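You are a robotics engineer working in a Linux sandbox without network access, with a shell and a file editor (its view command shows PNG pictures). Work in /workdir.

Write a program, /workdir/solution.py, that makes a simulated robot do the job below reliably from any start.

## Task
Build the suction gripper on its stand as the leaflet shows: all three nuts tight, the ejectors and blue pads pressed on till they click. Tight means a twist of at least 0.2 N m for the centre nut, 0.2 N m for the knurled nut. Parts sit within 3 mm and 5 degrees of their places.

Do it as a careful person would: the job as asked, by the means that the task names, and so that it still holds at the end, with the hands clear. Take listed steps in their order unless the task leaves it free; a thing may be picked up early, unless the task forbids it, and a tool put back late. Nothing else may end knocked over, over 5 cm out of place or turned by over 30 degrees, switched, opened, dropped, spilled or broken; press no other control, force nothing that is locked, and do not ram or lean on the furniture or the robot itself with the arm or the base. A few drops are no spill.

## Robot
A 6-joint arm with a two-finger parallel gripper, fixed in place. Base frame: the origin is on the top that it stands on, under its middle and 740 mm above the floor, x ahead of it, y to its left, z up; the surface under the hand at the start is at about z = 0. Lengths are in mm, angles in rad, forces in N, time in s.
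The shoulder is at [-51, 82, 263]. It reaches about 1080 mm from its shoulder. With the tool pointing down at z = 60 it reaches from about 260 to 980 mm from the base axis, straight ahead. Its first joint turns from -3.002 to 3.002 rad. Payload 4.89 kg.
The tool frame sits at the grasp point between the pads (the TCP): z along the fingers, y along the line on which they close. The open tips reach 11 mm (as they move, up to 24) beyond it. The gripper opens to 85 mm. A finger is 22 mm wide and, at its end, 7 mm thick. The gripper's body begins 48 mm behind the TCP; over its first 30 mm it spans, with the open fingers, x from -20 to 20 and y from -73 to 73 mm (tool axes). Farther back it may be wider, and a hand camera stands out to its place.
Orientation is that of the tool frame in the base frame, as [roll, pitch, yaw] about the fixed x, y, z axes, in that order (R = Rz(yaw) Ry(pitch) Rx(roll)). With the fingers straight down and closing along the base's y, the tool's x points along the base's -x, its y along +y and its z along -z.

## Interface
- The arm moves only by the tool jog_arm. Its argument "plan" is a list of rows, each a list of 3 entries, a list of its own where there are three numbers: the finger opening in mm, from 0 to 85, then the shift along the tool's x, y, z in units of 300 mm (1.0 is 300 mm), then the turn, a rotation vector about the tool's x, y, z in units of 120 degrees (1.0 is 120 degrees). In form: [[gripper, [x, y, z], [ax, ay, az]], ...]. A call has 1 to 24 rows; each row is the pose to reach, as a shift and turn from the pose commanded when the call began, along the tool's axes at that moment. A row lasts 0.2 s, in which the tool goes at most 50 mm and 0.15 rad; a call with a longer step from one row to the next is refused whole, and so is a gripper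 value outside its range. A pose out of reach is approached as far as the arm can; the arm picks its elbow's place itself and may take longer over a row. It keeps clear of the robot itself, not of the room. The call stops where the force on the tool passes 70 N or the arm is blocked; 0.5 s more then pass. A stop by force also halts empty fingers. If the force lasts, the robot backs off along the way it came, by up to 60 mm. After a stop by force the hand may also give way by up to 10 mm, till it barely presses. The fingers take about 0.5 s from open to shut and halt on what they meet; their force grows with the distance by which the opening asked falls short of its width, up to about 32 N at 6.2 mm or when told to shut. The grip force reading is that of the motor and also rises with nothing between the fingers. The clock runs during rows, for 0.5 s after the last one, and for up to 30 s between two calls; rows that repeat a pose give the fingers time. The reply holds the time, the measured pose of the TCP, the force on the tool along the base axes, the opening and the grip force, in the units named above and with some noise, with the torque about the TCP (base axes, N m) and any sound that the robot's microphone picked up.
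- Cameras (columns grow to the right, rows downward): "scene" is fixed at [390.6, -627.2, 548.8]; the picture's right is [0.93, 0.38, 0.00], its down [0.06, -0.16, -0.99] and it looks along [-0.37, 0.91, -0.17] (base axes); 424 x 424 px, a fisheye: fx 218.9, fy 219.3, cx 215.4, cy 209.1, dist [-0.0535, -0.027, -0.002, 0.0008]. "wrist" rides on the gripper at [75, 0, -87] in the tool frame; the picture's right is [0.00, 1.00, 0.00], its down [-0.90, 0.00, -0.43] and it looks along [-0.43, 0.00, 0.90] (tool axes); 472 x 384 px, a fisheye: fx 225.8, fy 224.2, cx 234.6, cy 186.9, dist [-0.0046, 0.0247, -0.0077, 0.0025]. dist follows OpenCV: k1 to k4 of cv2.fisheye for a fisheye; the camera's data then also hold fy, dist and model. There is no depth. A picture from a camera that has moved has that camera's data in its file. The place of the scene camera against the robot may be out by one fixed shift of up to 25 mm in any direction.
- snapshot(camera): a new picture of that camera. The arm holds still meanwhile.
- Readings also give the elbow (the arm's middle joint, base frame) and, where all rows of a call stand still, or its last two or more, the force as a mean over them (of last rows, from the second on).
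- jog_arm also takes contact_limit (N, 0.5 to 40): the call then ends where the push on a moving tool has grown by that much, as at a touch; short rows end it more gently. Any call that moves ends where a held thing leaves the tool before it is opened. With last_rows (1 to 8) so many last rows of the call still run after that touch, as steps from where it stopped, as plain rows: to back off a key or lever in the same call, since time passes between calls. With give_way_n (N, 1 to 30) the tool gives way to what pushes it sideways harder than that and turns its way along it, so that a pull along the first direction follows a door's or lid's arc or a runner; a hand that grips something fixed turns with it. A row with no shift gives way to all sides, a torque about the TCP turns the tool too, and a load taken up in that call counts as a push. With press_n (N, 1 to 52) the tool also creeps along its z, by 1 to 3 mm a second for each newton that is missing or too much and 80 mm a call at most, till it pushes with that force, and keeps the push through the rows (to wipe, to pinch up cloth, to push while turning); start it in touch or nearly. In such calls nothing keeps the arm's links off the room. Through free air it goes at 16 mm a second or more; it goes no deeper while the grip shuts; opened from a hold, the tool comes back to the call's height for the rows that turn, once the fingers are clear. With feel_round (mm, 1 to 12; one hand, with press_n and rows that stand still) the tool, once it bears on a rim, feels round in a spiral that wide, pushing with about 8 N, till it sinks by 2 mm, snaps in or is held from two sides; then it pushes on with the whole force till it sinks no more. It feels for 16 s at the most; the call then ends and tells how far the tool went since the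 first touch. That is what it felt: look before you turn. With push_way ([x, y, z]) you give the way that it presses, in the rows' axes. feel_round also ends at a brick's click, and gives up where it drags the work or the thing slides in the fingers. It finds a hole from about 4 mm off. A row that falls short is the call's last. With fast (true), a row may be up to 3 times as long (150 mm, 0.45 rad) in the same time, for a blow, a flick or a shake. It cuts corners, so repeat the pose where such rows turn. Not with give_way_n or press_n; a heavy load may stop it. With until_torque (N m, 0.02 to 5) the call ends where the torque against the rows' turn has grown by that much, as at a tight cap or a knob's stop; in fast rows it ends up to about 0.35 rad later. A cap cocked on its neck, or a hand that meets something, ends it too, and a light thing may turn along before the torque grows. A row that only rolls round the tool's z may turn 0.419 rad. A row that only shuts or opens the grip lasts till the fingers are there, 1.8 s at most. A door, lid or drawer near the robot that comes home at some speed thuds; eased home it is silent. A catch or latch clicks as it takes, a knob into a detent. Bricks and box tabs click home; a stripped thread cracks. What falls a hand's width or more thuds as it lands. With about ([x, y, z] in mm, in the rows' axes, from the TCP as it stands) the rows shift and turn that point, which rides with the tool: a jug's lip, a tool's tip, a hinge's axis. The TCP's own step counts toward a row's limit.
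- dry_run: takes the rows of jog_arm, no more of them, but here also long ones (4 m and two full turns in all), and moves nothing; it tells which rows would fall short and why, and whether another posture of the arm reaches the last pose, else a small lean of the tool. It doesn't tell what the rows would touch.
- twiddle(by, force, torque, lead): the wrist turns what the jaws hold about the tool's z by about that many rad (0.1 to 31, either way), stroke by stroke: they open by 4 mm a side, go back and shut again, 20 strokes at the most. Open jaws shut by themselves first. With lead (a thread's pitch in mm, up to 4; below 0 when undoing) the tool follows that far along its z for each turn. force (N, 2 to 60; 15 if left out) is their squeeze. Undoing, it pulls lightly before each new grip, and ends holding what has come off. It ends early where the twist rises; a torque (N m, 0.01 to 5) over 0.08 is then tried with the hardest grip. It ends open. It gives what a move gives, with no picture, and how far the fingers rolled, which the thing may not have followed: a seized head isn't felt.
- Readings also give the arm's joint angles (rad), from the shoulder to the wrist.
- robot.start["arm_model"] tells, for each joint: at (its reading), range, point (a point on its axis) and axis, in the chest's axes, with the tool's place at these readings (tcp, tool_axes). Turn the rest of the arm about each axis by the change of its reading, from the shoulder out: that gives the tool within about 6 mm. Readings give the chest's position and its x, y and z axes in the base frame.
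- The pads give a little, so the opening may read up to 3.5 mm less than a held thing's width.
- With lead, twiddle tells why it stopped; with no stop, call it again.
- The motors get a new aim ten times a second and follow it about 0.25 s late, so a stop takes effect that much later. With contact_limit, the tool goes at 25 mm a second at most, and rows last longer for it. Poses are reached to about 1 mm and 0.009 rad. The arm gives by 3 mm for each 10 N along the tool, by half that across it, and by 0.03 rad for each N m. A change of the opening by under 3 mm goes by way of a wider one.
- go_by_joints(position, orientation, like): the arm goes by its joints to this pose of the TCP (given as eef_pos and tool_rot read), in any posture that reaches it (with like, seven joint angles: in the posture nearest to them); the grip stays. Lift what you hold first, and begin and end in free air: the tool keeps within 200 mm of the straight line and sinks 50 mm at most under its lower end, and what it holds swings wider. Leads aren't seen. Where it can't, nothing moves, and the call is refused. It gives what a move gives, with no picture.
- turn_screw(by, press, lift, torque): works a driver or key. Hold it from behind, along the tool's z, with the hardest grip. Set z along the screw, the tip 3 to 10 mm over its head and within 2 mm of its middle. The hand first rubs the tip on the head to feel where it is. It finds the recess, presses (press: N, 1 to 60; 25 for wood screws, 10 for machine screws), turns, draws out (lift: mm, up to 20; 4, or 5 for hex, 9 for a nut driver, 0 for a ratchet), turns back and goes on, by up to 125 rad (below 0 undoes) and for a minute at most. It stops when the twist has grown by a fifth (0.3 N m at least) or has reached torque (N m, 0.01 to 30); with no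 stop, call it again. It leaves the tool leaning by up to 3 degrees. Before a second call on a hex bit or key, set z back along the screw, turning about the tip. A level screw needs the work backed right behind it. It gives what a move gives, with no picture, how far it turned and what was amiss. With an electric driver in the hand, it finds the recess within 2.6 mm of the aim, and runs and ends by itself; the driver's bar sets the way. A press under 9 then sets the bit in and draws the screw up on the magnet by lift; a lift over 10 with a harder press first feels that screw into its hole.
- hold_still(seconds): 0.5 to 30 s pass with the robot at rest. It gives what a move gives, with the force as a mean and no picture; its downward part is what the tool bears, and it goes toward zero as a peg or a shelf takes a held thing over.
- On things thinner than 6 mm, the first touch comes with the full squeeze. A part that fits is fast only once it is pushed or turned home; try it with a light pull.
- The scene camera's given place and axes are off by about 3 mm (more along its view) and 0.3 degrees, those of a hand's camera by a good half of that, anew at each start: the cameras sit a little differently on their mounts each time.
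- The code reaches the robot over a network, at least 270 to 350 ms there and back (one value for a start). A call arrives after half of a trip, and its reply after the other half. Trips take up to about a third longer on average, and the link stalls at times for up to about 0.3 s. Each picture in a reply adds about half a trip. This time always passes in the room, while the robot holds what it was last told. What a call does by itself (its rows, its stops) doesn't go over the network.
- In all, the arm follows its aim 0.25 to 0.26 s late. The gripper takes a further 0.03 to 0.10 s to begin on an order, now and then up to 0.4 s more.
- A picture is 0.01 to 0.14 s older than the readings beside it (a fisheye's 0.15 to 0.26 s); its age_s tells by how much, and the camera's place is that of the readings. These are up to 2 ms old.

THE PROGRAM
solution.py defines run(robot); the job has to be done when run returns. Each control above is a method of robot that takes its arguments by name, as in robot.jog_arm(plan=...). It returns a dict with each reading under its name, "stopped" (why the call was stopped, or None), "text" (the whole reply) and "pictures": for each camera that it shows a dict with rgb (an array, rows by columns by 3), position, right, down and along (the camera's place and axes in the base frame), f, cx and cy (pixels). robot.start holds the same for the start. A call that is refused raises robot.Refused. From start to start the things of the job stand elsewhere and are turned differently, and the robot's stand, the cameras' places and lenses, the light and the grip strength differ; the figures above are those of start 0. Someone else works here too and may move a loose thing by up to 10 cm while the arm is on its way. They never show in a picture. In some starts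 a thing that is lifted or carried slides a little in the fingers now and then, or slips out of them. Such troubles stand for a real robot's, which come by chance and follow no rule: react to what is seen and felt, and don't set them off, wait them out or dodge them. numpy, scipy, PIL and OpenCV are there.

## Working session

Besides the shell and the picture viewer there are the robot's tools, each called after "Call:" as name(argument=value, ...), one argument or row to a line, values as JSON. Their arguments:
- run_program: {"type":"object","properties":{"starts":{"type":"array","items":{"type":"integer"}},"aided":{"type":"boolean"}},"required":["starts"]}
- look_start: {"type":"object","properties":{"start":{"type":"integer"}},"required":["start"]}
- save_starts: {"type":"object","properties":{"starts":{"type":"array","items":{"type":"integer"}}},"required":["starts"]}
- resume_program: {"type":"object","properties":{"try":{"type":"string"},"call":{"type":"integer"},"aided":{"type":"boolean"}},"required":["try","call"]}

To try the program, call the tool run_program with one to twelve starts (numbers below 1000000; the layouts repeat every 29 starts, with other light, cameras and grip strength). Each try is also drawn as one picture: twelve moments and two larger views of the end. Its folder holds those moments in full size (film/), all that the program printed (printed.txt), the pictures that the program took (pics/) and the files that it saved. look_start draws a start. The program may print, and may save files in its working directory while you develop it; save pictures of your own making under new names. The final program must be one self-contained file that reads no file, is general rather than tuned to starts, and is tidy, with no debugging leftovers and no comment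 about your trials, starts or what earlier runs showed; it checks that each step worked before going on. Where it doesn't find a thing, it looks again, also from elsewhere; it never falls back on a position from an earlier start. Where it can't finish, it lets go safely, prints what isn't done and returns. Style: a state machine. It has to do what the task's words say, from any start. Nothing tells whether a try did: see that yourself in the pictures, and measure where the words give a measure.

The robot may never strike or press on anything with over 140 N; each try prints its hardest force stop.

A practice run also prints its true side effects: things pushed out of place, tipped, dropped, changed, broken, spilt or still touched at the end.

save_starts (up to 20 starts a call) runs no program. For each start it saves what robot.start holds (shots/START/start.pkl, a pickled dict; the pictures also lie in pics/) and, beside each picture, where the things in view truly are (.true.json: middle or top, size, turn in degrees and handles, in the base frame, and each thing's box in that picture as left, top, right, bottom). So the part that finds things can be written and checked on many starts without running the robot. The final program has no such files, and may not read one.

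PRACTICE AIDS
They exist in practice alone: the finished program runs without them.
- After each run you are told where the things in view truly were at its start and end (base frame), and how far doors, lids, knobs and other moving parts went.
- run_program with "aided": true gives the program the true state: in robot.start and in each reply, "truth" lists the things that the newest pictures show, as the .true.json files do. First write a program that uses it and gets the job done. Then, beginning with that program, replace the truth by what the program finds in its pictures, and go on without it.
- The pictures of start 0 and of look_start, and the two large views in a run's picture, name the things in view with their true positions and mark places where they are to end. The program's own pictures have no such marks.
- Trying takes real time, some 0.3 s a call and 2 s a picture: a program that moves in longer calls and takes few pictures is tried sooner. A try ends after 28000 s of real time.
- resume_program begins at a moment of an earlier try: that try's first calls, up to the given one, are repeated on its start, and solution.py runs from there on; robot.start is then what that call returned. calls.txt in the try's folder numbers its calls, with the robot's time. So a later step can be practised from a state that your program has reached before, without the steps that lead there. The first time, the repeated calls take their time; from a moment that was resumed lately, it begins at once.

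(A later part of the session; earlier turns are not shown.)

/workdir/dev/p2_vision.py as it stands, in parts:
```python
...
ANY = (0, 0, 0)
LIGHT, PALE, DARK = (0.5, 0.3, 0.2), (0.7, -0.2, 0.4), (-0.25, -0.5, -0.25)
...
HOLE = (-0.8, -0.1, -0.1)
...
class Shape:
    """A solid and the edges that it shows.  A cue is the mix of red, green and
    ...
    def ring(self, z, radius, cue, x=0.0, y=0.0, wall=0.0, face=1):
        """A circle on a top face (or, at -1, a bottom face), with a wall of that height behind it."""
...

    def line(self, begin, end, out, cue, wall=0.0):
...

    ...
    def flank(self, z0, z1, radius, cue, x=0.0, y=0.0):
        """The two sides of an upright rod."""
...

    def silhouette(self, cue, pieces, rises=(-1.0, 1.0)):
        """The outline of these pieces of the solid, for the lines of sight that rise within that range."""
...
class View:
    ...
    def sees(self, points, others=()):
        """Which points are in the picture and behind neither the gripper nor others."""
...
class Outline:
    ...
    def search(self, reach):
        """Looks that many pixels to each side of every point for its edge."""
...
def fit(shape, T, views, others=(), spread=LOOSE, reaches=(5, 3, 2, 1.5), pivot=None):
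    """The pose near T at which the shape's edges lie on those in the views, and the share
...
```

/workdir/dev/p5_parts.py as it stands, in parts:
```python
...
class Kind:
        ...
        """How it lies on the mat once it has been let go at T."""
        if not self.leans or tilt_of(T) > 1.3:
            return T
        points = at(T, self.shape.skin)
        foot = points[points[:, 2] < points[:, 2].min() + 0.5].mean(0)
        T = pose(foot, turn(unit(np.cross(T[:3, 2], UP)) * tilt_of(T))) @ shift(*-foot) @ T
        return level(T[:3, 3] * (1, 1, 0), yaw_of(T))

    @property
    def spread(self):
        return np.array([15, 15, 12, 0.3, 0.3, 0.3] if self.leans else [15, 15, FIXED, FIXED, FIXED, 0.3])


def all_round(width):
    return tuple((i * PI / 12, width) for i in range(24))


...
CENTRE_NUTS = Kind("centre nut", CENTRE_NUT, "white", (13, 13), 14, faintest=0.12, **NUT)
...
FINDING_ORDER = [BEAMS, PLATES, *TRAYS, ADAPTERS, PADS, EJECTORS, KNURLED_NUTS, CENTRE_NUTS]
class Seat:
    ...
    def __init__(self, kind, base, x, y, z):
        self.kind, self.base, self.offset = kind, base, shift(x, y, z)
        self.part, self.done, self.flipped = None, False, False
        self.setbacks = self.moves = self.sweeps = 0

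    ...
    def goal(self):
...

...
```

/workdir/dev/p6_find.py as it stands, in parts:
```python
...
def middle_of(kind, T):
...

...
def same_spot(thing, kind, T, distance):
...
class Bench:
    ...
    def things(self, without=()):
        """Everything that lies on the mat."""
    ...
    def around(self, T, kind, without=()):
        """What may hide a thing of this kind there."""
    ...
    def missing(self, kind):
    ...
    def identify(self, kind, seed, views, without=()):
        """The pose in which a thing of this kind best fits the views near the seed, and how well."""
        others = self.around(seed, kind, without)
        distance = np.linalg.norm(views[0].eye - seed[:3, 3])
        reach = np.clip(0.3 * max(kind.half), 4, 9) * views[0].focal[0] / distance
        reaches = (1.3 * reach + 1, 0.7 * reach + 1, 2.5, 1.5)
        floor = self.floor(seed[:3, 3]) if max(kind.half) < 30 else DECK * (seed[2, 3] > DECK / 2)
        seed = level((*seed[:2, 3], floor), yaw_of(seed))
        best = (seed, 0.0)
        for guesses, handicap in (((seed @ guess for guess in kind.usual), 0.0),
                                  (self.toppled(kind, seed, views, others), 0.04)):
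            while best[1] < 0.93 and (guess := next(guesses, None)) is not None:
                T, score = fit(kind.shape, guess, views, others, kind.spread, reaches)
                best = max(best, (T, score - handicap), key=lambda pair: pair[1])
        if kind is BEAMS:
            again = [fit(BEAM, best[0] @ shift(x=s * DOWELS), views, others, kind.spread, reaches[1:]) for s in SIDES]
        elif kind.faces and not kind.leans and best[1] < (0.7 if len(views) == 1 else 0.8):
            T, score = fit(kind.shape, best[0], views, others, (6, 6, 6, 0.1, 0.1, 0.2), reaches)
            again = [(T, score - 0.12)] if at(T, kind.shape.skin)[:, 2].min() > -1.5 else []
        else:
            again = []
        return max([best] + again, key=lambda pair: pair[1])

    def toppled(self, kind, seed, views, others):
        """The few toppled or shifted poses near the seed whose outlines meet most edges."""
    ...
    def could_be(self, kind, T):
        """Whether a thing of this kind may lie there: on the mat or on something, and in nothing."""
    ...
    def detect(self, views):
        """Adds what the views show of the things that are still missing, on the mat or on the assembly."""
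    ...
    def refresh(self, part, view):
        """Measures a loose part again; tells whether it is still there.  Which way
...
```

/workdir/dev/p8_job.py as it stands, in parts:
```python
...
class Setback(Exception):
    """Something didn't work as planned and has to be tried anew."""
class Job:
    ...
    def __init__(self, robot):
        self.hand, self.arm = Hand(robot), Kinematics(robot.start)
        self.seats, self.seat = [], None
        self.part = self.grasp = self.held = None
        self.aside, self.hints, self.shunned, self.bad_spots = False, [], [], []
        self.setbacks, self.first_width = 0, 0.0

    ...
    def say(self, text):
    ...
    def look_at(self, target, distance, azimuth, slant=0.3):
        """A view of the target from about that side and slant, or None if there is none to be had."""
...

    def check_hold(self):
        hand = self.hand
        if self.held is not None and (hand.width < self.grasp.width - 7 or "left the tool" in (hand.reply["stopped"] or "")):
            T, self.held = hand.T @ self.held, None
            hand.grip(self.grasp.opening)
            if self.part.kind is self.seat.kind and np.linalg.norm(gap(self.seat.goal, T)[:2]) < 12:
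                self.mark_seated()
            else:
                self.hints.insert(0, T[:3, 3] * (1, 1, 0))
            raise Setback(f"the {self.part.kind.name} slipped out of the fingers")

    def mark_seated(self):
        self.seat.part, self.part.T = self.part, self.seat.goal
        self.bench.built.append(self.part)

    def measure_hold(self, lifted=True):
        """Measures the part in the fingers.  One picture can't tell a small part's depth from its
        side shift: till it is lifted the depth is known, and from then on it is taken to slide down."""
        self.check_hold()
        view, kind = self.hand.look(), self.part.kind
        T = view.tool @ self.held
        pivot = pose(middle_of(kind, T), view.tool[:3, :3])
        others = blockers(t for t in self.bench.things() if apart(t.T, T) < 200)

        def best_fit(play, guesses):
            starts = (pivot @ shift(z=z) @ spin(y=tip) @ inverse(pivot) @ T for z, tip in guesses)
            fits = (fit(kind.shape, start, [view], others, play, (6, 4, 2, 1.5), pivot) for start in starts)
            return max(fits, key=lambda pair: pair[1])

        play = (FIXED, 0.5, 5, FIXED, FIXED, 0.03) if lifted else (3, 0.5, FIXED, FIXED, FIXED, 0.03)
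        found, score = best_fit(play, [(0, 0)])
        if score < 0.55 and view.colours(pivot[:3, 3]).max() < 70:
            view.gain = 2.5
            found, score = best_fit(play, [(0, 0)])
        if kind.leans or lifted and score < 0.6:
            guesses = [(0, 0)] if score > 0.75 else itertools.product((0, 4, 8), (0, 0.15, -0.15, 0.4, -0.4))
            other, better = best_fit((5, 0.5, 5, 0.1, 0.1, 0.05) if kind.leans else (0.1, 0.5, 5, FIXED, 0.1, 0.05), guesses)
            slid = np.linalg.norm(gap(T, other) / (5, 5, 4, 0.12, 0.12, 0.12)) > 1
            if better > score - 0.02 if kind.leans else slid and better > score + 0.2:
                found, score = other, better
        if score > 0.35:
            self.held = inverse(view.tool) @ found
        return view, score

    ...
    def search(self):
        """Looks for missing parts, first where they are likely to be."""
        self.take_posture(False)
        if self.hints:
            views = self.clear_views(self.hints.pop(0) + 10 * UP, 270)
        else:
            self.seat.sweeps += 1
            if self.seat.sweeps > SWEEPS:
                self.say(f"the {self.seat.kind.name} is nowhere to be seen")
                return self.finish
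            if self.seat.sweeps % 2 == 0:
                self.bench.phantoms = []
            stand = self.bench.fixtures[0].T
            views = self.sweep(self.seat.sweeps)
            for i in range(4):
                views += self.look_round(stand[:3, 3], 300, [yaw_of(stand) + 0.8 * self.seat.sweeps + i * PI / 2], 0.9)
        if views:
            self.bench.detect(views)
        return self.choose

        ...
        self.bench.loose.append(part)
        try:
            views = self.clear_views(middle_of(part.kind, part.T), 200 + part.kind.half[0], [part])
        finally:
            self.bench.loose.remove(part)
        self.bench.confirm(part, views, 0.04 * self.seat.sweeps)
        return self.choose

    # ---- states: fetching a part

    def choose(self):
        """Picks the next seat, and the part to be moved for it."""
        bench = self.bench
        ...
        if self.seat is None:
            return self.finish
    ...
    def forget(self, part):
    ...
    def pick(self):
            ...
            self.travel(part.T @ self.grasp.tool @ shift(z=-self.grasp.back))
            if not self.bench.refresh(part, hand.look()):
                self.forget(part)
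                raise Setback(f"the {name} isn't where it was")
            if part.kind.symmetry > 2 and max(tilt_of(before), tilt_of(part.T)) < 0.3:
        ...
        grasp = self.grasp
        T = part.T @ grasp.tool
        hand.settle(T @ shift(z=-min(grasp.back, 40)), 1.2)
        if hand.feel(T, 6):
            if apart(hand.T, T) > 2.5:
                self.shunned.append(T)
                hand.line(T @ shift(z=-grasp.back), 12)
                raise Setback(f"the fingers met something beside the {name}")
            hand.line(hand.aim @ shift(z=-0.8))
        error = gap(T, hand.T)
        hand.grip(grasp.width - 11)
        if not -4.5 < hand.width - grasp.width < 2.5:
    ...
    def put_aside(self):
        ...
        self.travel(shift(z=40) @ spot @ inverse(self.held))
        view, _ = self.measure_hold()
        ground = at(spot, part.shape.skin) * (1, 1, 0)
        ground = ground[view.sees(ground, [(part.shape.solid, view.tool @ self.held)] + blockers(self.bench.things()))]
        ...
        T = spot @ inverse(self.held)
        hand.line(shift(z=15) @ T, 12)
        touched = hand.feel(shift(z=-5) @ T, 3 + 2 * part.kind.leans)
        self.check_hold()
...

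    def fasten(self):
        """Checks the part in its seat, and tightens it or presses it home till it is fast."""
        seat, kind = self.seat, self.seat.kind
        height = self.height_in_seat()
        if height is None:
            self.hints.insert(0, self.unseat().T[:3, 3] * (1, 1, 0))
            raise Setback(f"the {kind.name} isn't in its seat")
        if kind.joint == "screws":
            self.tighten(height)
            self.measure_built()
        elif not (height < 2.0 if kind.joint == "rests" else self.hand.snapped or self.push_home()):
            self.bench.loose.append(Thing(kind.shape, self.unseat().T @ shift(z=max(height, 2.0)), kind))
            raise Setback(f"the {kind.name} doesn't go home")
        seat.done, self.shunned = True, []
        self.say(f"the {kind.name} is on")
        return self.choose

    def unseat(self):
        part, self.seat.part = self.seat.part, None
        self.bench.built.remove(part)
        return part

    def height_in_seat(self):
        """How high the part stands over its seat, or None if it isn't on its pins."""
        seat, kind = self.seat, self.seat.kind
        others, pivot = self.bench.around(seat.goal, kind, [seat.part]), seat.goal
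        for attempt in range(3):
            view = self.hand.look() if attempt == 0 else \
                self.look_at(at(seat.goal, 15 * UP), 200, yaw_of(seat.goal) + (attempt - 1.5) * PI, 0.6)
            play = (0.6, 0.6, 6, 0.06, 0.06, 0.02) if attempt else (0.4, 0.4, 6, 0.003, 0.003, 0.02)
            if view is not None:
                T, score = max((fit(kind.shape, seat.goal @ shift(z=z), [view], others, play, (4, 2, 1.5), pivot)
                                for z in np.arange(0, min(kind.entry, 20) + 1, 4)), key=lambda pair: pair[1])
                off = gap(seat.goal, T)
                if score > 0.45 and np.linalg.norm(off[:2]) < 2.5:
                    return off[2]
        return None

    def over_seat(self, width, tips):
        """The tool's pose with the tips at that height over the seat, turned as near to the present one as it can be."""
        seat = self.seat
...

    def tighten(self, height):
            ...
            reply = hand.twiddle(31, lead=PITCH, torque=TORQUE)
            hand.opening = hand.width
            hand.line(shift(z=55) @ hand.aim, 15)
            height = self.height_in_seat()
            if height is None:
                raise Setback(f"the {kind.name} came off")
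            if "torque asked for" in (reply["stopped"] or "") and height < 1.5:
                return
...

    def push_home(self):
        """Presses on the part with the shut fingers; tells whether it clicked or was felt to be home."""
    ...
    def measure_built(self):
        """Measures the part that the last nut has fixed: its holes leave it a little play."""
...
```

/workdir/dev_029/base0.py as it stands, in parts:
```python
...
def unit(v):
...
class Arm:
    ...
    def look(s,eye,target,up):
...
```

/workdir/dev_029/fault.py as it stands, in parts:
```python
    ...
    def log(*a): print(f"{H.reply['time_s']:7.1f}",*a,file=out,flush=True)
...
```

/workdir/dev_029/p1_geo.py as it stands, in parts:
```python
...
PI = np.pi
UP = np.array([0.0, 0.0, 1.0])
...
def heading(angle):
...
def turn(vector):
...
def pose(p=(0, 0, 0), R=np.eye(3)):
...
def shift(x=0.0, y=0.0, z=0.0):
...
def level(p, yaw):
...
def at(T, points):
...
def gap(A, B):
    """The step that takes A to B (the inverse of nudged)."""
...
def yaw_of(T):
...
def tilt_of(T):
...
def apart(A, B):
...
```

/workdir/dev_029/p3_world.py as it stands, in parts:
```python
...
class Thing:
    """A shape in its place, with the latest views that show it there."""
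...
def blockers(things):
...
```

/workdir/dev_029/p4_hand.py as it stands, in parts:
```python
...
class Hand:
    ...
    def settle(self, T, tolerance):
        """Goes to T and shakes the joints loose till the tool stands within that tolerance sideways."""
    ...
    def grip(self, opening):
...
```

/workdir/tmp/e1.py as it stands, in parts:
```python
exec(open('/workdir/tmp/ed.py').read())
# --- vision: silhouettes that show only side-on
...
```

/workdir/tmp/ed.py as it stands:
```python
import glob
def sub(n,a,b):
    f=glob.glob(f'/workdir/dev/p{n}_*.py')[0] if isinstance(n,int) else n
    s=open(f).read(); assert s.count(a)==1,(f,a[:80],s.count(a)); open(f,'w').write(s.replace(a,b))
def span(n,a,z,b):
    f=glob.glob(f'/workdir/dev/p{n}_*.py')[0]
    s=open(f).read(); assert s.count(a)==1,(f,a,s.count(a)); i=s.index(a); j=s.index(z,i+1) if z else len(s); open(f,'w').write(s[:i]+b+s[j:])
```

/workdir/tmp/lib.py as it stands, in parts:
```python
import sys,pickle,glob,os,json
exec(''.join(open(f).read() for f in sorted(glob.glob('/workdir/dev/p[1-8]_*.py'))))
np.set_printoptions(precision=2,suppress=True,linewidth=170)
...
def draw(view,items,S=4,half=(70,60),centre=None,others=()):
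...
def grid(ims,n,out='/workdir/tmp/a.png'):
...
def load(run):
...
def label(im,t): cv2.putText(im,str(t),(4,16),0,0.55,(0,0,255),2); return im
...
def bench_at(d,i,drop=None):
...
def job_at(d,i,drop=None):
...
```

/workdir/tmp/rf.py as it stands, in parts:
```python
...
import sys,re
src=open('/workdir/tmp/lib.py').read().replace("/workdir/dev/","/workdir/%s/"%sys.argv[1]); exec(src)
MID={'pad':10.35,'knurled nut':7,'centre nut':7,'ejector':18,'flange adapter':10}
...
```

View /workdir/tmp/a.png

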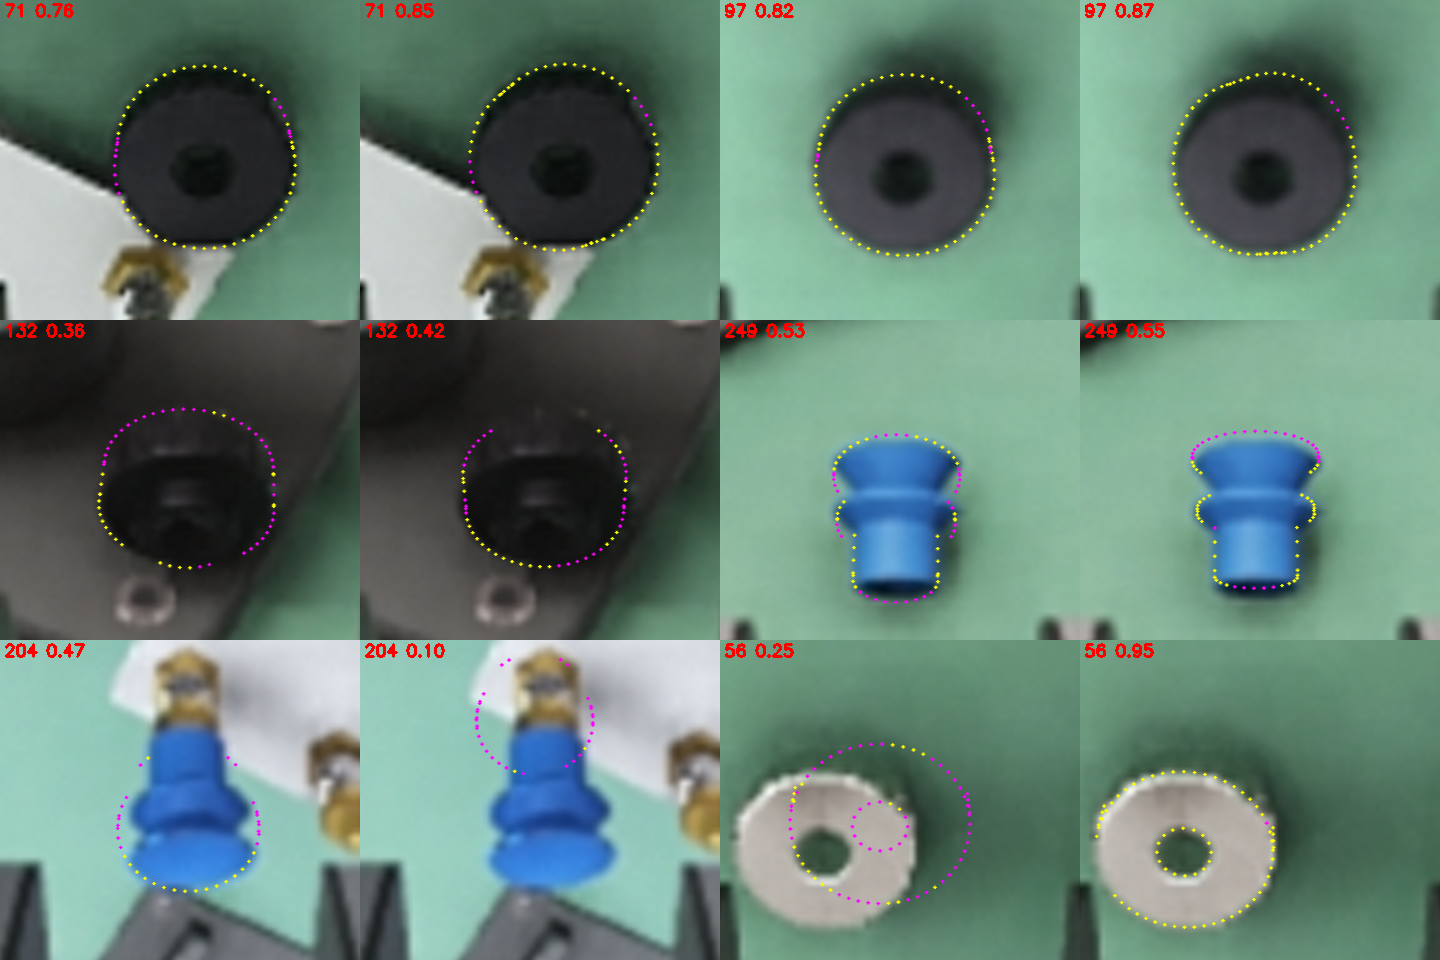

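```bash
cd /workdir && cat > tmp/e2.py <<'E'
exec(open('/workdir/tmp/ed.py').read())
sub(6,'''        best = (seed, 0.0)
        for guesses, handicap in (((seed @ guess for guess in kind.usual), 0.0),
                                  (self.toppled(kind, seed, views, others), 0.04)):''','''        best, ambiguous = (seed, 0.0), kind.joint == "screws" and len(views) == 1
        for guesses, handicap in (((seed @ guess for guess in kind.usual), 0.0),
                                  (self.toppled(kind, seed, views, others), 0.12 if ambiguous else 0.04)):''')
# ---- job
span(8,"    def check_hold(self):","    def measure_hold(",'''    def check_hold(self):
        hand = self.hand
        if self.held is not None and (hand.width < self.grasp.width - 7 or "left the tool" in (hand.reply["stopped"] or "")):
            T, self.held = hand.T @ self.held, None
            hand.grip(self.grasp.opening)
            if self.part.kind is self.seat.kind and np.linalg.norm(gap(self.seat.goal, T)[:2]) < 12:
                self.mark_seated()
            else:
                self.hints.insert(0, T[:3, 3] * (1, 1, 0))
            raise Setback(f"the {self.part.kind.name} slipped out of the fingers")

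    def mark_seated(self):
        self.seat.part, self.part.T = self.part, self.seat.goal
        self.bench.built.append(self.part)

''')
sub(8,'''        if self.hints:
            return self.search
        self.seat.moves += 1''','''        if self.hints:
            return self.search
        if bench.missing(self.seat.kind) and self.seat.checked < self.seat.setbacks:
            return self.check_seat
        self.seat.moves += 1''')
sub(5,"self.setbacks = self.moves = self.sweeps = 0","self.setbacks = self.checked = self.moves = self.sweeps = 0")
sub(8,"    # ---- states: fetching a part\n",'''    def check_seat(self):
        """Looks whether a part that went astray has come to rest on the seat's pins."""
        seat, kind = self.seat, self.seat.kind
        seat.checked, T = seat.setbacks, self.seen_at_seat()
        if T is not None and self.bench.could_be(kind, T):
            self.part, self.hand.snapped = Thing(kind.shape, T, kind), False
            self.mark_seated()
        return self.choose

    # ---- states: fetching a part
''')
sub(8,'''            if not self.bench.refresh(part, hand.look()):
                self.forget(part)
                raise Setback(f"the {name} isn't where it was")''','''            if not self.bench.refresh(part, hand.look()) and not any(apart(T, before) < 4 for T in self.missed):
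                self.missed.append(before)
                self.forget(part)
                raise Setback(f"the {name} isn't where it was")''')
sub(8,"        self.aside, self.hints, self.shunned, self.bad_spots = False, [], [], []\n        self.setbacks, self.first_width = 0, 0.0",
"        self.hints, self.missed, self.shunned, self.bad_spots = [], [], [], []\n        self.aside, self.setbacks, self.first_width = False, 0, 0.0")
sub(8,'''        T = part.T @ grasp.tool
        hand.settle(T @ shift(z=-min(grasp.back, 40)), 1.2)''','''        T, part.views = part.T @ grasp.tool, []
        hand.settle(T @ shift(z=-min(grasp.back, 40)), 1.2)''')
sub(8,'''            self.shunned.append(T)
            hand.grip(max(grasp.opening, hand.width + 5))
            hand.line(hand.aim @ shift(z=-grasp.back), 12)
''','''            self.shunned.append(T)
            if hand.width < grasp.width - 8:
                self.forget(part)
            hand.grip(max(grasp.opening, hand.width + 5))
            hand.line(hand.aim @ shift(z=-grasp.back), 12)
''')
sub(8,'''        view, _ = self.measure_hold()
        ground =''','''        before, (view, _) = self.held, self.measure_hold()
        if np.linalg.norm(gap(before, self.held)[3:]) > 0.1:
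            raise Setback(f"the {part.kind.name} has turned in the fingers")
        ground =''')
sub(8,'''        hand.line(shift(z=15) @ T, 12)
        touched =''','''        touched =''')
span(8,"    def fasten(self):","    def over_seat(",'''    def fasten(self):
        """Checks the part in its seat, and tightens it or presses it home till it is fast."""
        seat, kind = self.seat, self.seat.kind
        height = self.height_in_seat()
        if kind.joint == "screws":
            self.tighten(height)
            self.measure_built()
        elif not (height < 2.0 if kind.joint == "rests" else self.hand.snapped and height < 3.0 or self.push_home()):
            self.unseat(seat.goal @ shift(z=max(self.height_in_seat(), 2.0)))
            raise Setback(f"the {kind.name} doesn't go home")
        seat.done, self.shunned, self.missed = True, [], []
        self.say(f"the {kind.name} is on")
        return self.choose

    def unseat(self, T):
        """Takes the seat's part for a loose one at T again, or for a missing one."""
        seat, part = self.seat, self.seat.part
        self.bench.built.remove(part)
        if T is None:
            self.hints.insert(0, seat.goal[:3, 3] * (1, 1, 0))
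            seat.checked = seat.setbacks + 1
        else:
            self.bench.loose.append(Thing(part.shape, T, part.kind))
        seat.part = None

    def height_in_seat(self):
        """How high the part stands over its seat; it has to be squarely on its pins."""
        T = self.seen_at_seat()
        if T is None or not self.seat.lined_up(T):
            self.unseat(T)
            raise Setback(f"the {self.seat.kind.name} isn't in its seat")
        return gap(self.seat.goal, T)[2]

    def seen_at_seat(self):
        """The pose of a part on the seat's pins, be it askew, or None."""
        seat, kind = self.seat, self.seat.kind
        others, views = self.bench.around(seat.goal, kind, [seat.part]), []

        def best_fit(guesses, views, play, reaches):
            fits = (fit(kind.shape, seat.goal @ guess, views, others, play, reaches, seat.goal) for guess in guesses)
            return max(fits, key=lambda pair: pair[1])

        for attempt in range(3):
            view = self.hand.look() if attempt == 0 else \\
                self.look_at(at(seat.goal, 15 * UP), 200, yaw_of(seat.goal) + (attempt - 1.5) * PI, 0.6)
            if view is not None:
                views.append(view)
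                play = (0.6, 0.6, 6, 0.06, 0.06, 0.02) if attempt else (0.4, 0.4, 6, 0.003, 0.003, 0.02)
                T, score = best_fit((shift(z=z) for z in range(0, int(kind.entry) + 1, 4)), [view], play, (4, 2, 1.5))
                if score > 0.5 and seat.lined_up(T):
                    return T
        askew = (shift(z=z) @ pose(R=turn(tilt * heading(i * PI / 4))) for z in (kind.entry / 2, kind.entry)
                 for tilt in ((0.05, 0.2) if kind.leans else (0.25, 0.55)) for i in range(8))
        T, score = best_fit(askew, views, (10, 10, 10, 0.3, 0.3, 0.3), (9, 6, 3, 1.5))
        return T if score > 0.5 and len(views) > 1 else None

''')
sub(5,'''    @property
    def T(self):
        return self.goal if self.part is None else self.part.T
''','''    @property
    def T(self):
        return self.goal if self.part is None else self.part.T

    def lined_up(self, T):
        off = gap(self.goal, T)
        return np.linalg.norm(off[:2]) < 2.5 and np.linalg.norm(off[3:5]) < 0.2
''')
sub(8,'''            hand.opening = hand.width
            hand.line(shift(z=55) @ hand.aim, 15)
            height = self.height_in_seat()
            if height is None:
                raise Setback(f"the {kind.name} came off")
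            if "torque asked for" in (reply["stopped"] or "") and height < 1.5:''','''            hand.opening = max(hand.width, width + 10)
            hand.line(shift(z=55) @ hand.aim, 15)
            height = self.height_in_seat()
            if "torque asked for" in (reply["stopped"] or "") and reply["width"] > width and height < 1.5:''')
E
python3 tmp/e2.py; grep -h "  height" runs/029_*/log.txt | wc -l
cat > tmp/st.py <<'E'
# replay of the seat checks:  st.py RUN...
import re
exec(open('/workdir/tmp/lib.py').read())
for run in sys.argv[1:]:
    d=load(run); V=d['V']; L=open(f'/workdir/runs/{run}/log.txt').read().splitlines(); looks=[]; n=0; res=[]
    for k,l in enumerate(L):
        m=re.search(r' look (\d+)',l)
        if m: looks.append(int(m.group(1))); continue
        if l.split()[1]=='height':
            J=job_at(d,looks[-1]); seat=J.seats[n]; J.seat=seat; q=[V[i] for i in looks[-3:]]
            near=[t for t in J.bench.things() if t.kind is seat.kind and apart(t.T,seat.goal)<8]
            if not near: print('??',run,l); continue
            seat.part=near[0]
            old=l.split()[2]; used=[]
            if old!='None' and len(looks)>1 and len(looks)!=3: q=q[-1:]
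            def nxt(*a):
                used.append(1); return q.pop(0) if q else None
            J.hand.look=nxt; J.look_at=nxt; t0=time.process_time()
            T=J.seen_at_seat()
            if T is None or not seat.lined_up(T) or old=='None' or abs(gap(seat.goal,T)[2]-float(old))>0.7 or len(used)>1:
                tr=[(t['centre'],t['tilt']) for t in d['truths'][looks[-1]] if np.linalg.norm(np.array(t['centre'])-seat.goal[:3,3])<70 and t['name'].rstrip(' 0123456789').endswith(seat.kind.name)]
                print(run,looks[-1],seat.kind.name,'old',old[:5],'new',None if T is None else (gap(seat.goal,T)[:3],round(np.degrees(tilt_of(T))),middle_of(seat.kind,T)),len(used),tr[:2],'%.1f s'%(time.process_time()-t0),flush=True)
            res.append(1)
        if l.endswith(' is on'): n+=1
        if l.split()[1]!='reply': looks=[]
    print(run,len(res))
E
export OMP_NUM_THREADS=1; R1="029_start22 029_start7 029_start9 029_start11 029_start0 029_start6"; R2="029_start27 029_start12 029_start17 029_start20 029_start21 029_start25"; (python3 tmp/st.py $R1 > tmp/o1.txt 2>&1 & python3 tmp/st.py $R2 > tmp/o2.txt 2>&1; wait); cat tmp/o1.txt tmp/o2.txt | sed 's/array//g; s/  */ /g' | cut -c1-200 | head -70
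```

```text
259
029_start22 40 flange adapter old -1.43 new (([0.35, 0.27, 0.54]), 0, ([273.95, 500.59, 60.54])) 1 [([274.0, 500.0, 60.0], 0)] 0.2 s
029_start22 88 knurled nut old None new None 3 [([275.0, 398.0, 100.0], 40)] 1.8 s
029_start22 13
029_start7 67 flange adapter old None new None 3 [] 3.0 s
029_start7 75 flange adapter old -1.49 new (([0.11, 0.2 , 0.44]), 0, ([513.31, 194.01, 60.44])) 1 [([513.0, 194.0, 60.0], 180)] 0.2 s
029_start7 96 pad plate old None new None 3 [] 3.4 s
029_start7 203 pad old 12.13 new (([0.28, 0.39, 8.9 ]), 39, ([459.18, 57.3 , 136.66])) 3 [([456.0, 58.0, 131.0], 36)] 2.0 s
029_start7 28
029_start9 44 flange adapter old -0.76 new (([-0.39, -0.47, 1.14]), 0, ([548.38, 228.97, 61.14])) 1 [([548.0, 230.0, 60.0], 0)] 0.3 s
029_start9 49 cross beam old None new None 3 [] 4.3 s
029_start9 62 centre nut old None new None 3 [] 1.8 s
029_start9 4
029_start11 58 flange adapter old -2.03 new (([-0.24, 0.31, 0.11]), 0, ([274.83, 499.37, 60.11])) 1 [([275.0, 499.0, 60.0], 0)] 0.2 s
029_start11 132 pad old None new None 3 [] 1.7 s
029_start11 27
029_start0 36 flange adapter old -1.30 new (([ 0.04, -0.22, 0.71]), 0, ([513.09, 265.1 , 60.71])) 1 [([513.0, 265.0, 60.0], 0)] 0.2 s
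029_start0 26
029_start6 44 flange adapter old -1.28 new (([-0.33, -0.18, 0.7 ]), 0, ([477.37, 229.72, 60.7 ])) 1 [([477.0, 230.0, 60.0], 0)] 0.2 s
029_start6 121 pad plate old None new None 3 [([562.0, 343.0, 25.0], 4)] 3.1 s
029_start6 27
029_start27 31 flange adapter old -1.96 new (([-0.09, 0.22, -0.38]), 0, ([273.37, 500.17, 59.62])) 1 [([274.0, 500.0, 60.0], 0)] 0.3 s
029_start27 68 pad plate old None new None 3 [([273.0, 654.0, 21.0], 0)] 3.6 s
029_start27 97 knurled nut old None new None 3 [] 2.0 s
029_start27 29
029_start12 49 flange adapter old -1.19 new (([-0.42, 0.39, 0.47]), 0, ([548.26, 229.3 , 60.47])) 1 [([549.0, 229.0, 60.0], 0)] 0.2 s
029_start12 26
029_start17 69 flange adapter old -1.66 new (([-0.11, 0.44, 0.44]), 0, ([274.94, 499.53, 60.44])) 1 [([275.0, 500.0, 60.0], 0)] 0.2 s
029_start17 26
029_start20 34 flange adapter old -1.98 new (([-0.17, 0.26, 0.01]), 0, ([477.25, 230.32, 60.01])) 1 [([477.0, 230.0, 60.0], 0)] 0.2 s
029_start20 25
029_start21 54 flange adapter old -2.14 new (([-0.81, 0.08, -0.34]), 0, ([513.01, 193.51, 59.66])) 1 [([513.0, 194.0, 60.0], 0)] 0.3 s
029_start21 26
029_start25 63 flange adapter old None new None 3 [] 3.0 s
029_start25 70 flange adapter old None new (([ 0.56, 0.22, 43.41]), 26, ([475.12, 226.53, 102.43])) 3 [([475.0, 226.0, 102.0], 26)] 3.2 s
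029_start25 2
```

```bash
cd /workdir && python3 - <<'E'
exec(open('/workdir/tmp/ed.py').read())
sub(8,"if T is not None and self.bench.could_be(kind, T):","if T is not None and not any(same_spot(t, kind, T, 17) for t in self.bench.loose):")
E
cat > tmp/dt.py <<'E'
# replay of detect() calls against the truth:  dt.py DIR RUN...
import sys,re
src=open('/workdir/tmp/lib.py').read().replace("/workdir/dev/","/workdir/%s/"%sys.argv[1]); exec(src)
def kindof(n):
    n=n.rstrip(' 0123456789'); return next((k for k in FINDING_ORDER if k.faces and n.endswith(k.name)),None)
for run in sys.argv[2:]:
    d=load(run); V=d['V']; L=open(f'/workdir/runs/{run}/log.txt').read().splitlines(); last=None; seen={}
    for k,l in enumerate(L):
        m=re.search(r' look (\d+)',l)
        if m: last=int(m.group(1))
        m=re.search(r' detect (\d+)',l); first=l.split()[1]=='SAY' and 'found' in l
        if not m and not first: continue
        if first:
            n=last-3; b=bench_at(d,last+1); b.loose=[]; b.fixtures=b.fixtures[:1]
        else: n=int(m.group(1)); b=bench_at(d,last)
        views=V[last+1-n:last+1]; old=list(b.loose)
        truth={}
        for i in range(last+1-n,last+1):
            for t in d['truths'][i] or []:
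                if kindof(t['name']): truth[(kindof(t['name']),tuple(np.round(np.array(t['centre'])/6)))]=t
        near=lambda t,c:np.linalg.norm(at(t.T,(t.shape.solid.low+t.shape.solid.high)/2)-c)<(9 if t.kind.leans else 5)
        want=[(kk[0],t) for kk,t in truth.items() if t['centre'][2]>-20 and not any(x.kind is kk[0] and near(x,t['centre']) for x in b.things())]
        key=str([(kk.name,t['centre']) for kk,t in want]); seen[key]=seen.get(key,0)+1
        if seen[key]>4: continue
        t0=time.process_time(); b.detect(views); new=[t for t in b.loose if t not in old]; msg=[]
        for kk,t in want:
            if not any(x.kind is kk and near(x,t['centre']) for x in new):
                r=[i for i,x in enumerate(b.doubts) if x.kind is kk and np.linalg.norm(middle_of(kk,x.T)-t['centre'])<14]
                msg.append(('doubt%d '%r[0] if r else 'MISS ')+f"{kk.name} {t['centre']} {t['tilt']}")
        msg+=['WRONG %s %s %d'%(x.kind.name,np.round(middle_of(x.kind,x.T)),np.degrees(tilt_of(x.T))) for x in new if not any(kk is x.kind and near(x,t['centre']) for kk,t in want)]
        print(run,last,n,'new',len(new),'doubts',len(b.doubts),'fix',len(b.fixtures),'%.0f s'%(time.process_time()-t0),*msg,flush=True)
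E
export OMP_NUM_THREADS=1; R1="029_start22 029_start7 029_start9 029_start11 029_start0 029_start6"; R2="029_start27 029_start12 029_start17 029_start20 029_start21 029_start25"; (timeout 570 python3 tmp/dt.py dev $R1 > tmp/o1.txt 2>&1 & timeout 570 python3 tmp/dt.py dev $R2 > tmp/o2.txt 2>&1; wait); cat tmp/o1.txt tmp/o2.txt | sed 's/029_start//; s/\.0//g' | grep "MISS\|WRONG\|doubt[0-9]\|Error\|line" | cut -c1-220 | head -70; cat tmp/o1.txt tmp/o2.txt | wc -l
```

```text
22 18 15 new 16 doubts 0 fix 4 26 s MISS knurled nut [477, 193, 8] 4
22 24 2 new 0 doubts 3 fix 4 4 s MISS knurled nut [477, 193, 8] 4
22 30 2 new 1 doubts 0 fix 4 4 s MISS knurled nut [477, 193, 8] 4
22 46 2 new 0 doubts 0 fix 4 6 s MISS knurled nut [477, 193, 8] 4
22 65 2 new 0 doubts 0 fix 4 6 s MISS knurled nut [477, 193, 8] 4
22 90 2 new 0 doubts 0 fix 4 9 s MISS knurled nut [275, 398, 100] 40
22 113 2 new 0 doubts 1 fix 4 12 s doubt0 knurled nut [252, 397, 103] 90
7 18 15 new 15 doubts 4 fix 4 51 s MISS pad plate [496, 115, 33] 4 doubt3 knurled nut [452, 85, 7] 0
7 30 2 new 2 doubts 3 fix 4 9 s MISS knurled nut [452, 85, 7] 0
7 98 2 new 1 doubts 1 fix 4 12 s MISS knurled nut [452, 85, 7] 0
7 206 2 new 0 doubts 1 fix 4 3 s MISS pad [456, 59, 130] 34
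7 212 2 new 1 doubts 0 fix 4 1 s MISS pad [456, 59, 130] 34
7 224 2 new 0 doubts 1 fix 4 0 s doubt0 pad [283, 93, 10] 88 MISS pad [456, 62, 130] 37
9 18 15 new 16 doubts 1 fix 4 17 s doubt0 pad [552, 499, 10] 0
9 51 2 new 1 doubts 0 fix 4 2 s MISS centre nut [546, 94, 8] 4
9 64 2 new 1 doubts 2 fix 4 11 s MISS centre nut [457, 339, 13] 90 MISS pad [494, 361, 10] 88 WRONG centre nut [463. -28.  14.] 89
9 82 14 new 0 doubts 1 fix 4 76 s doubt0 centre nut [457, 339, 13] 90 MISS pad [494, 361, 10] 88
9 88 2 new 0 doubts 0 fix 4 3 s MISS centre nut [457, 339, 13] 90 MISS pad [494, 361, 10] 88
9 102 14 new 0 doubts 2 fix 4 80 s doubt0 centre nut [457, 339, 13] 90 MISS pad [494, 361, 10] 88
11 18 15 new 15 doubts 2 fix 4 19 s doubt0 pad [294, 629, 9] 72 doubt1 pad [509, 571, 10] 0
11 121 2 new 0 doubts 1 fix 4 7 s doubt0 ejector [139, 781, 18] 0
0 18 15 new 16 doubts 1 fix 4 15 s doubt0 pad [627, 449, 18] 0
0 60 2 new 0 doubts 1 fix 4 18 s MISS pad plate [267, 240, 21] 0
0 68 2 new 0 doubts 2 fix 4 10 s MISS pad plate [267, 240, 21] 0
0 72 2 new 1 doubts 1 fix 4 11 s MISS pad plate [267, 240, 21] 0
27 17 14 new 16 doubts 3 fix 4 41 s MISS pad plate [298, 340, 21] 0
27 74 2 new 1 doubts 0 fix 4 1 s MISS pad [237, 751, 17] 74
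27 99 2 new 0 doubts 0 fix 4 10 s MISS knurled nut [303, 558, 23] 90 MISS pad [237, 751, 17] 74
27 113 14 new 0 doubts 1 fix 4 13 s doubt0 knurled nut [303, 558, 23] 90 MISS pad [237, 751, 17] 74
27 129 14 new 0 doubts 2 fix 4 14 s doubt0 knurled nut [303, 558, 23] 90 MISS pad [237, 751, 17] 74
27 134 2 new 0 doubts 2 fix 4 9 s doubt0 knurled nut [303, 558, 23] 90 MISS pad [237, 751, 17] 74
27 233 2 new 0 doubts 1 fix 4 1 s doubt0 pad [237, 751, 17] 74
27 239 2 new 0 doubts 1 fix 4 2 s doubt0 pad [127, 743, 10] 180
27 254 2 new 0 doubts 1 fix 4 2 s doubt0 pad [459, 672, 9] 73
12 17 14 new 16 doubts 3 fix 3 38 s MISS pad plate [449, 23, 23] 3
12 119 2 new 0 doubts 1 fix 4 1 s doubt0 pad [467, 170, 100] 0
17 18 15 new 10 doubts 9 fix 3 72 s MISS pad plate [375, 271, 32] 11 doubt6 ejector [378, 660, 18] 0 doubt7 ejector [265, 970, 18] 0 doubt5 pad [155, 843, 10] 0 doubt3 pad [484, 677, 10] 0 doubt4 pad [245, 651, 10] 0
17 57 2 new 0 doubts 1 fix 4 8 s doubt0 ejector [262, 729, 26] 0
20 18 15 new 11 doubts 2 fix 2 70 s MISS pad plate [274, -80, 28] 18 MISS pad plate [398, 79, 30] 9 MISS knurled nut [275, -123, 9] 18 doubt1 ejector [826, 436, 18] 0 doubt0 pad [664, 610, 10] 0 MISS knurled nut [423, 12
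20 40 2 new 1 doubts 3 fix 3 17 s MISS pad plate [274, -80, 28] 18 MISS centre nut [593, 197, 7] 0 MISS knurled nut [275, -123, 9] 18 MISS knurled nut [423, 120, 8] 4
20 47 2 new 1 doubts 3 fix 3 27 s MISS pad plate [274, -80, 28] 18 MISS knurled nut [275, -123, 9] 18
20 65 2 new 2 doubts 1 fix 3 10 s MISS knurled nut [275, -123, 9] 18
20 73 2 new 1 doubts 0 fix 3 10 s MISS knurled nut [275, -123, 9] 18
20 75 2 new 0 doubts 2 fix 3 9 s MISS knurled nut [275, -123, 9] 18
20 83 2 new 0 doubts 1 fix 3 8 s MISS knurled nut [275, -123, 9] 18
21 18 15 new 11 doubts 6 fix 4 90 s MISS pad plate [299, -133, 30] 8 doubt5 centre nut [228, -181, 7] 0 doubt4 ejector [741, 227, 18] 0 doubt3 ejector [794, 287, 18] 0 doubt1 pad [503, 399, 10] 0 doubt2 pad [630, 475, 10
21 83 2 new 0 doubts 1 fix 4 17 s MISS pad plate [456, -61, 28] 90
106
```

```bash
cd /workdir && sed 's/if not m and not first: continue/if not first: continue/' tmp/dt.py > tmp/dt1.py; export OMP_NUM_THREADS=1; (timeout 570 python3 tmp/dt1.py dev_029 029_start20 029_start21 029_start17 029_start7 029_start27 029_start12 > tmp/o1.txt 2>&1 &
cat > tmp/a2.py <<'E'
exec(open('/workdir/tmp/lib.py').read())
d=load('029_start9'); V=d['V']; b=bench_at(d,64); b.detect(V[63:65]); t=[t for t in b.loose if t.kind is CENTRE_NUTS][0]
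o=b.around(t.T,t.kind,[t]); ims=[draw(v,[(t.shape,t.T)],6,(30,28),middle_of(t.kind,t.T),o) for v in t.views]
print(fit(t.shape,t.T,t.views,o,t.kind.spread,(1.5,))[1],[np.linalg.norm(v.eye-t.T[:3,3]) for v in t.views])
P=np.array([457,339,13.])
for idx in ((63,64),(79,80,81),(99,),(60,),(70,)):
    vs=[V[i] for i in idx]; T,s=b.identify(CENTRE_NUTS,level(P*(1,1,0),0),vs); print(idx,s,middle_of(CENTRE_NUTS,T),np.degrees(tilt_of(T)))
    ims.append(label(draw(vs[0],[(t.shape,T)],6,(30,28),P,b.around(T,t.kind)),'%.2f'%s))
grid(ims,4)
E
python3 tmp/a2.py; wait);  cat tmp/o1.txt | sed 's/029_start//; s/\.0//g' | cut -c1-260; grep -h "found" runs/029_start{20,21,17,7,27,12}/log.txt
```

```text
0.96 [np.float64(303.45290475149903), np.float64(398.2379652381357)]
(63, 64) 0.4862369218040365 [456.97 339.02  13.8 ] 90.00000009388825
(79, 80, 81) 0.5536280715416273 [462.06 342.53  13.8 ] 90.00000030999978
(99,) 0.6981022632230794 [460.39 340.07  13.8 ] 89.99999937882278
(60,) 0.5236796513387217 [459.79 341.46  13.8 ] 89.99999938032839
(70,) 0.5379740590741613 [457.89 338.53   9.6 ] 8.537736462515939e-07
20 18 15 new 10 doubts 4 fix 2 61 s MISS pad plate [274, -80, 28] 18 MISS pad plate [398, 79, 30] 9 MISS knurled nut [275, -123, 9] 18 doubt3 ejector [826, 436, 18] 0 doubt2 pad [664, 610, 10] 0 doubt1 pad [472, 420, 10] 0 MISS knurled nut [423, 120, 8] 4
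21 18 15 new 11 doubts 7 fix 4 56 s MISS pad plate [299, -133, 30] 8 doubt6 centre nut [228, -181, 7] 0 doubt5 ejector [741, 227, 18] 0 doubt4 ejector [794, 287, 18] 0 doubt2 pad [503, 399, 10] 0 doubt3 pad [630, 475, 10] 0
17 18 15 new 10 doubts 8 fix 3 64 s MISS pad plate [375, 271, 32] 11 doubt6 ejector [378, 660, 18] 0 doubt7 ejector [265, 970, 18] 0 doubt5 pad [155, 843, 10] 0 doubt3 pad [484, 677, 10] 0 doubt4 pad [245, 651, 10] 0
7 18 15 new 15 doubts 3 fix 4 45 s MISS pad plate [496, 115, 33] 4 doubt2 knurled nut [452, 85, 7] 0
27 17 14 new 16 doubts 2 fix 4 34 s MISS pad plate [298, 340, 21] 0
12 17 14 new 16 doubts 3 fix 3 35 s MISS pad plate [449, 23, 23] 3
   85.4 SAY found 10 of 17 parts
   92.1 SAY found 11 of 17 parts
   82.0 SAY found 10 of 17 parts
   87.2 SAY found 15 of 17 parts
   85.6 SAY found 16 of 17 parts
   83.4 SAY found 16 of 17 parts
```

View /workdir/tmp/a.png

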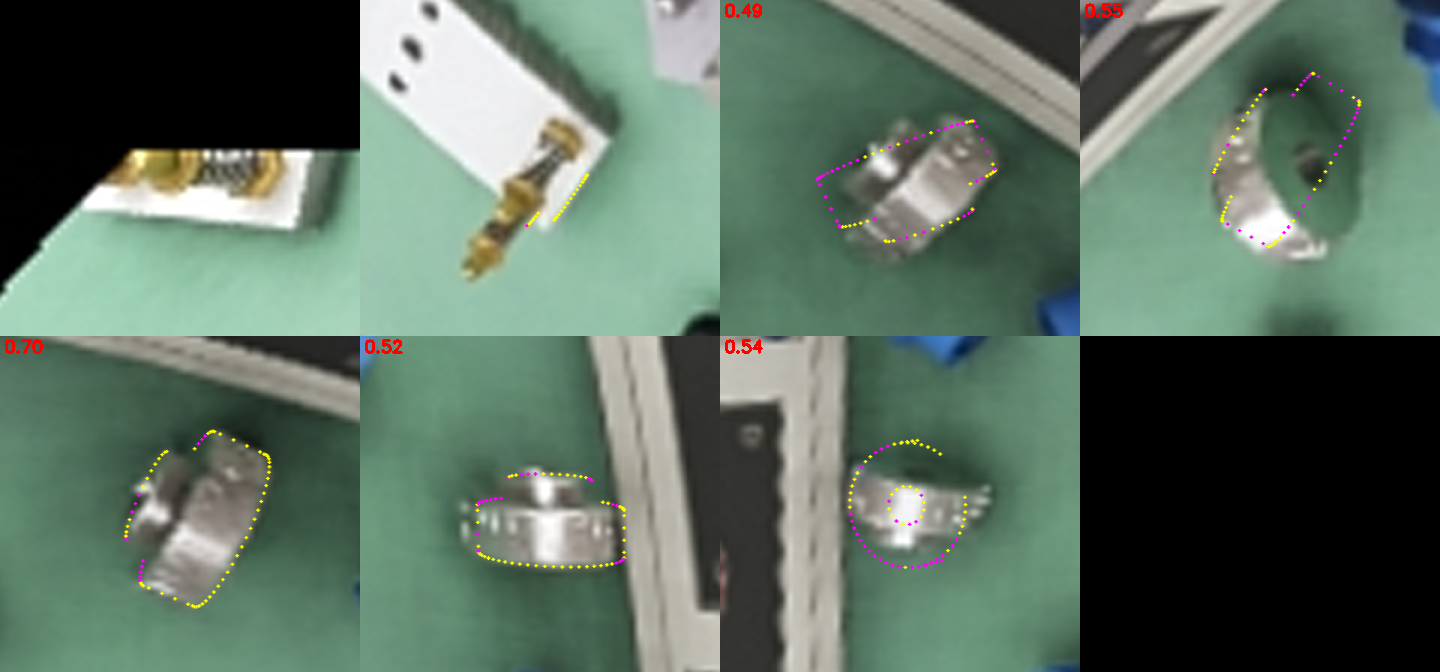

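```bash
cd /workdir && cat > tmp/a2.py <<'E'
exec(open('/workdir/tmp/lib.py').read())
d=load('029_start9'); V=d['V']; b=bench_at(d,70); P=np.array([457,339,13.])
vs=[i for i,v in enumerate(V) if v.t>413 and v.sees(P[None],blockers(b.things()))[0] and np.linalg.norm(v.eye-P)<340 and unit(v.eye-P)[2]>0.6]
uniq=[]
for i in vs:
    if all(np.linalg.norm(V[i].eye-V[j].eye)>40 for j in uniq): uniq.append(i)
print([(i,int(np.linalg.norm(V[i].eye-P)),round(unit(V[i].eye-P)[2],2)) for i in uniq])
ref=b.identify(CENTRE_NUTS,level(P*(1,1,0),0),[V[99]])[0]
pairs=[(i,j) for i,j in itertools.combinations(uniq,2) if unit(V[i].eye-P)@unit(V[j].eye-P)<0.9][::2][:14]
def make(cue,rise,due=True,fl=ANY):
    s=Shape(rods=[(0, 0, 5.2, 14, 13.8), (0, 0, 0, 5.2, 7.8)])
    s.ring(14, 13.7, ANY).ring(14, 4.2, ANY).silhouette(cue,[0,1],(-rise,rise)); s.flanks=s.flanks[:0]
    if fl is not None: s.flank(6,13,13.8,fl)
    s.ring(5.2, 13.7, ANY, face=-1).ring(0, 4.2, HOLE, face=-1).ring(0, 7.8, ANY, wall=5.2, face=-1); return s
for name,s in (('any .5',make(ANY,0.5)),('pale .5',make(PALE,0.5)),('pale .7',make(PALE,0.7)),('pale .5 nofl',make(PALE,0.5,fl=None)),('light .5',make(LIGHT,0.5))):
    CENTRE_NUTS.shape=s; r=[]
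    for i,j in pairs:
        T,q=b.identify(CENTRE_NUTS,level(P*(1,1,0)+(2,-2,0),0),[V[i],V[j]]); r.append((q,np.linalg.norm(at(T,7*UP)-P),np.degrees(np.arccos(np.clip(T[:3,2]@ref[:3,2],-1,1)))))
    r=np.array(r); print(name,'ok',((r[:,1]<3)&(r[:,2]<12)).sum(),'of',len(r),np.round(r[:,0],2),r[:,2].astype(int))
E
OMP_NUM_THREADS=1 python3 tmp/a2.py
```

```text
[(60, 262, np.float64(0.86)), (63, 238, np.float64(0.98)), (64, 291, np.float64(0.8)), (70, 300, np.float64(0.87)), (79, 232, np.float64(0.76)), (80, 251, np.float64(0.69)), (99, 222, np.float64(0.97))]
any .5 ok 7 of 8 [0.64 0.68 0.68 0.5  0.58 0.47 0.58 0.57] [ 1  1  1 41  4  1  0  1]
pale .5 ok 6 of 8 [0.61 0.71 0.69 0.49 0.5  0.5  0.56 0.58] [ 3  1  1 56  7  2 48  1]
pale .7 ok 5 of 8 [0.59 0.71 0.65 0.56 0.5  0.48 0.56 0.53] [  2   1   1 123 109   7 123   1]
pale .5 nofl ok 5 of 8 [0.59 0.71 0.69 0.53 0.53 0.46 0.54 0.58] [  3   2   2 123   4 122  48   1]
light .5 ok 5 of 8 [0.59 0.69 0.71 0.49 0.55 0.48 0.56 0.57] [  2   1   1  56   5 123  48   1]
```

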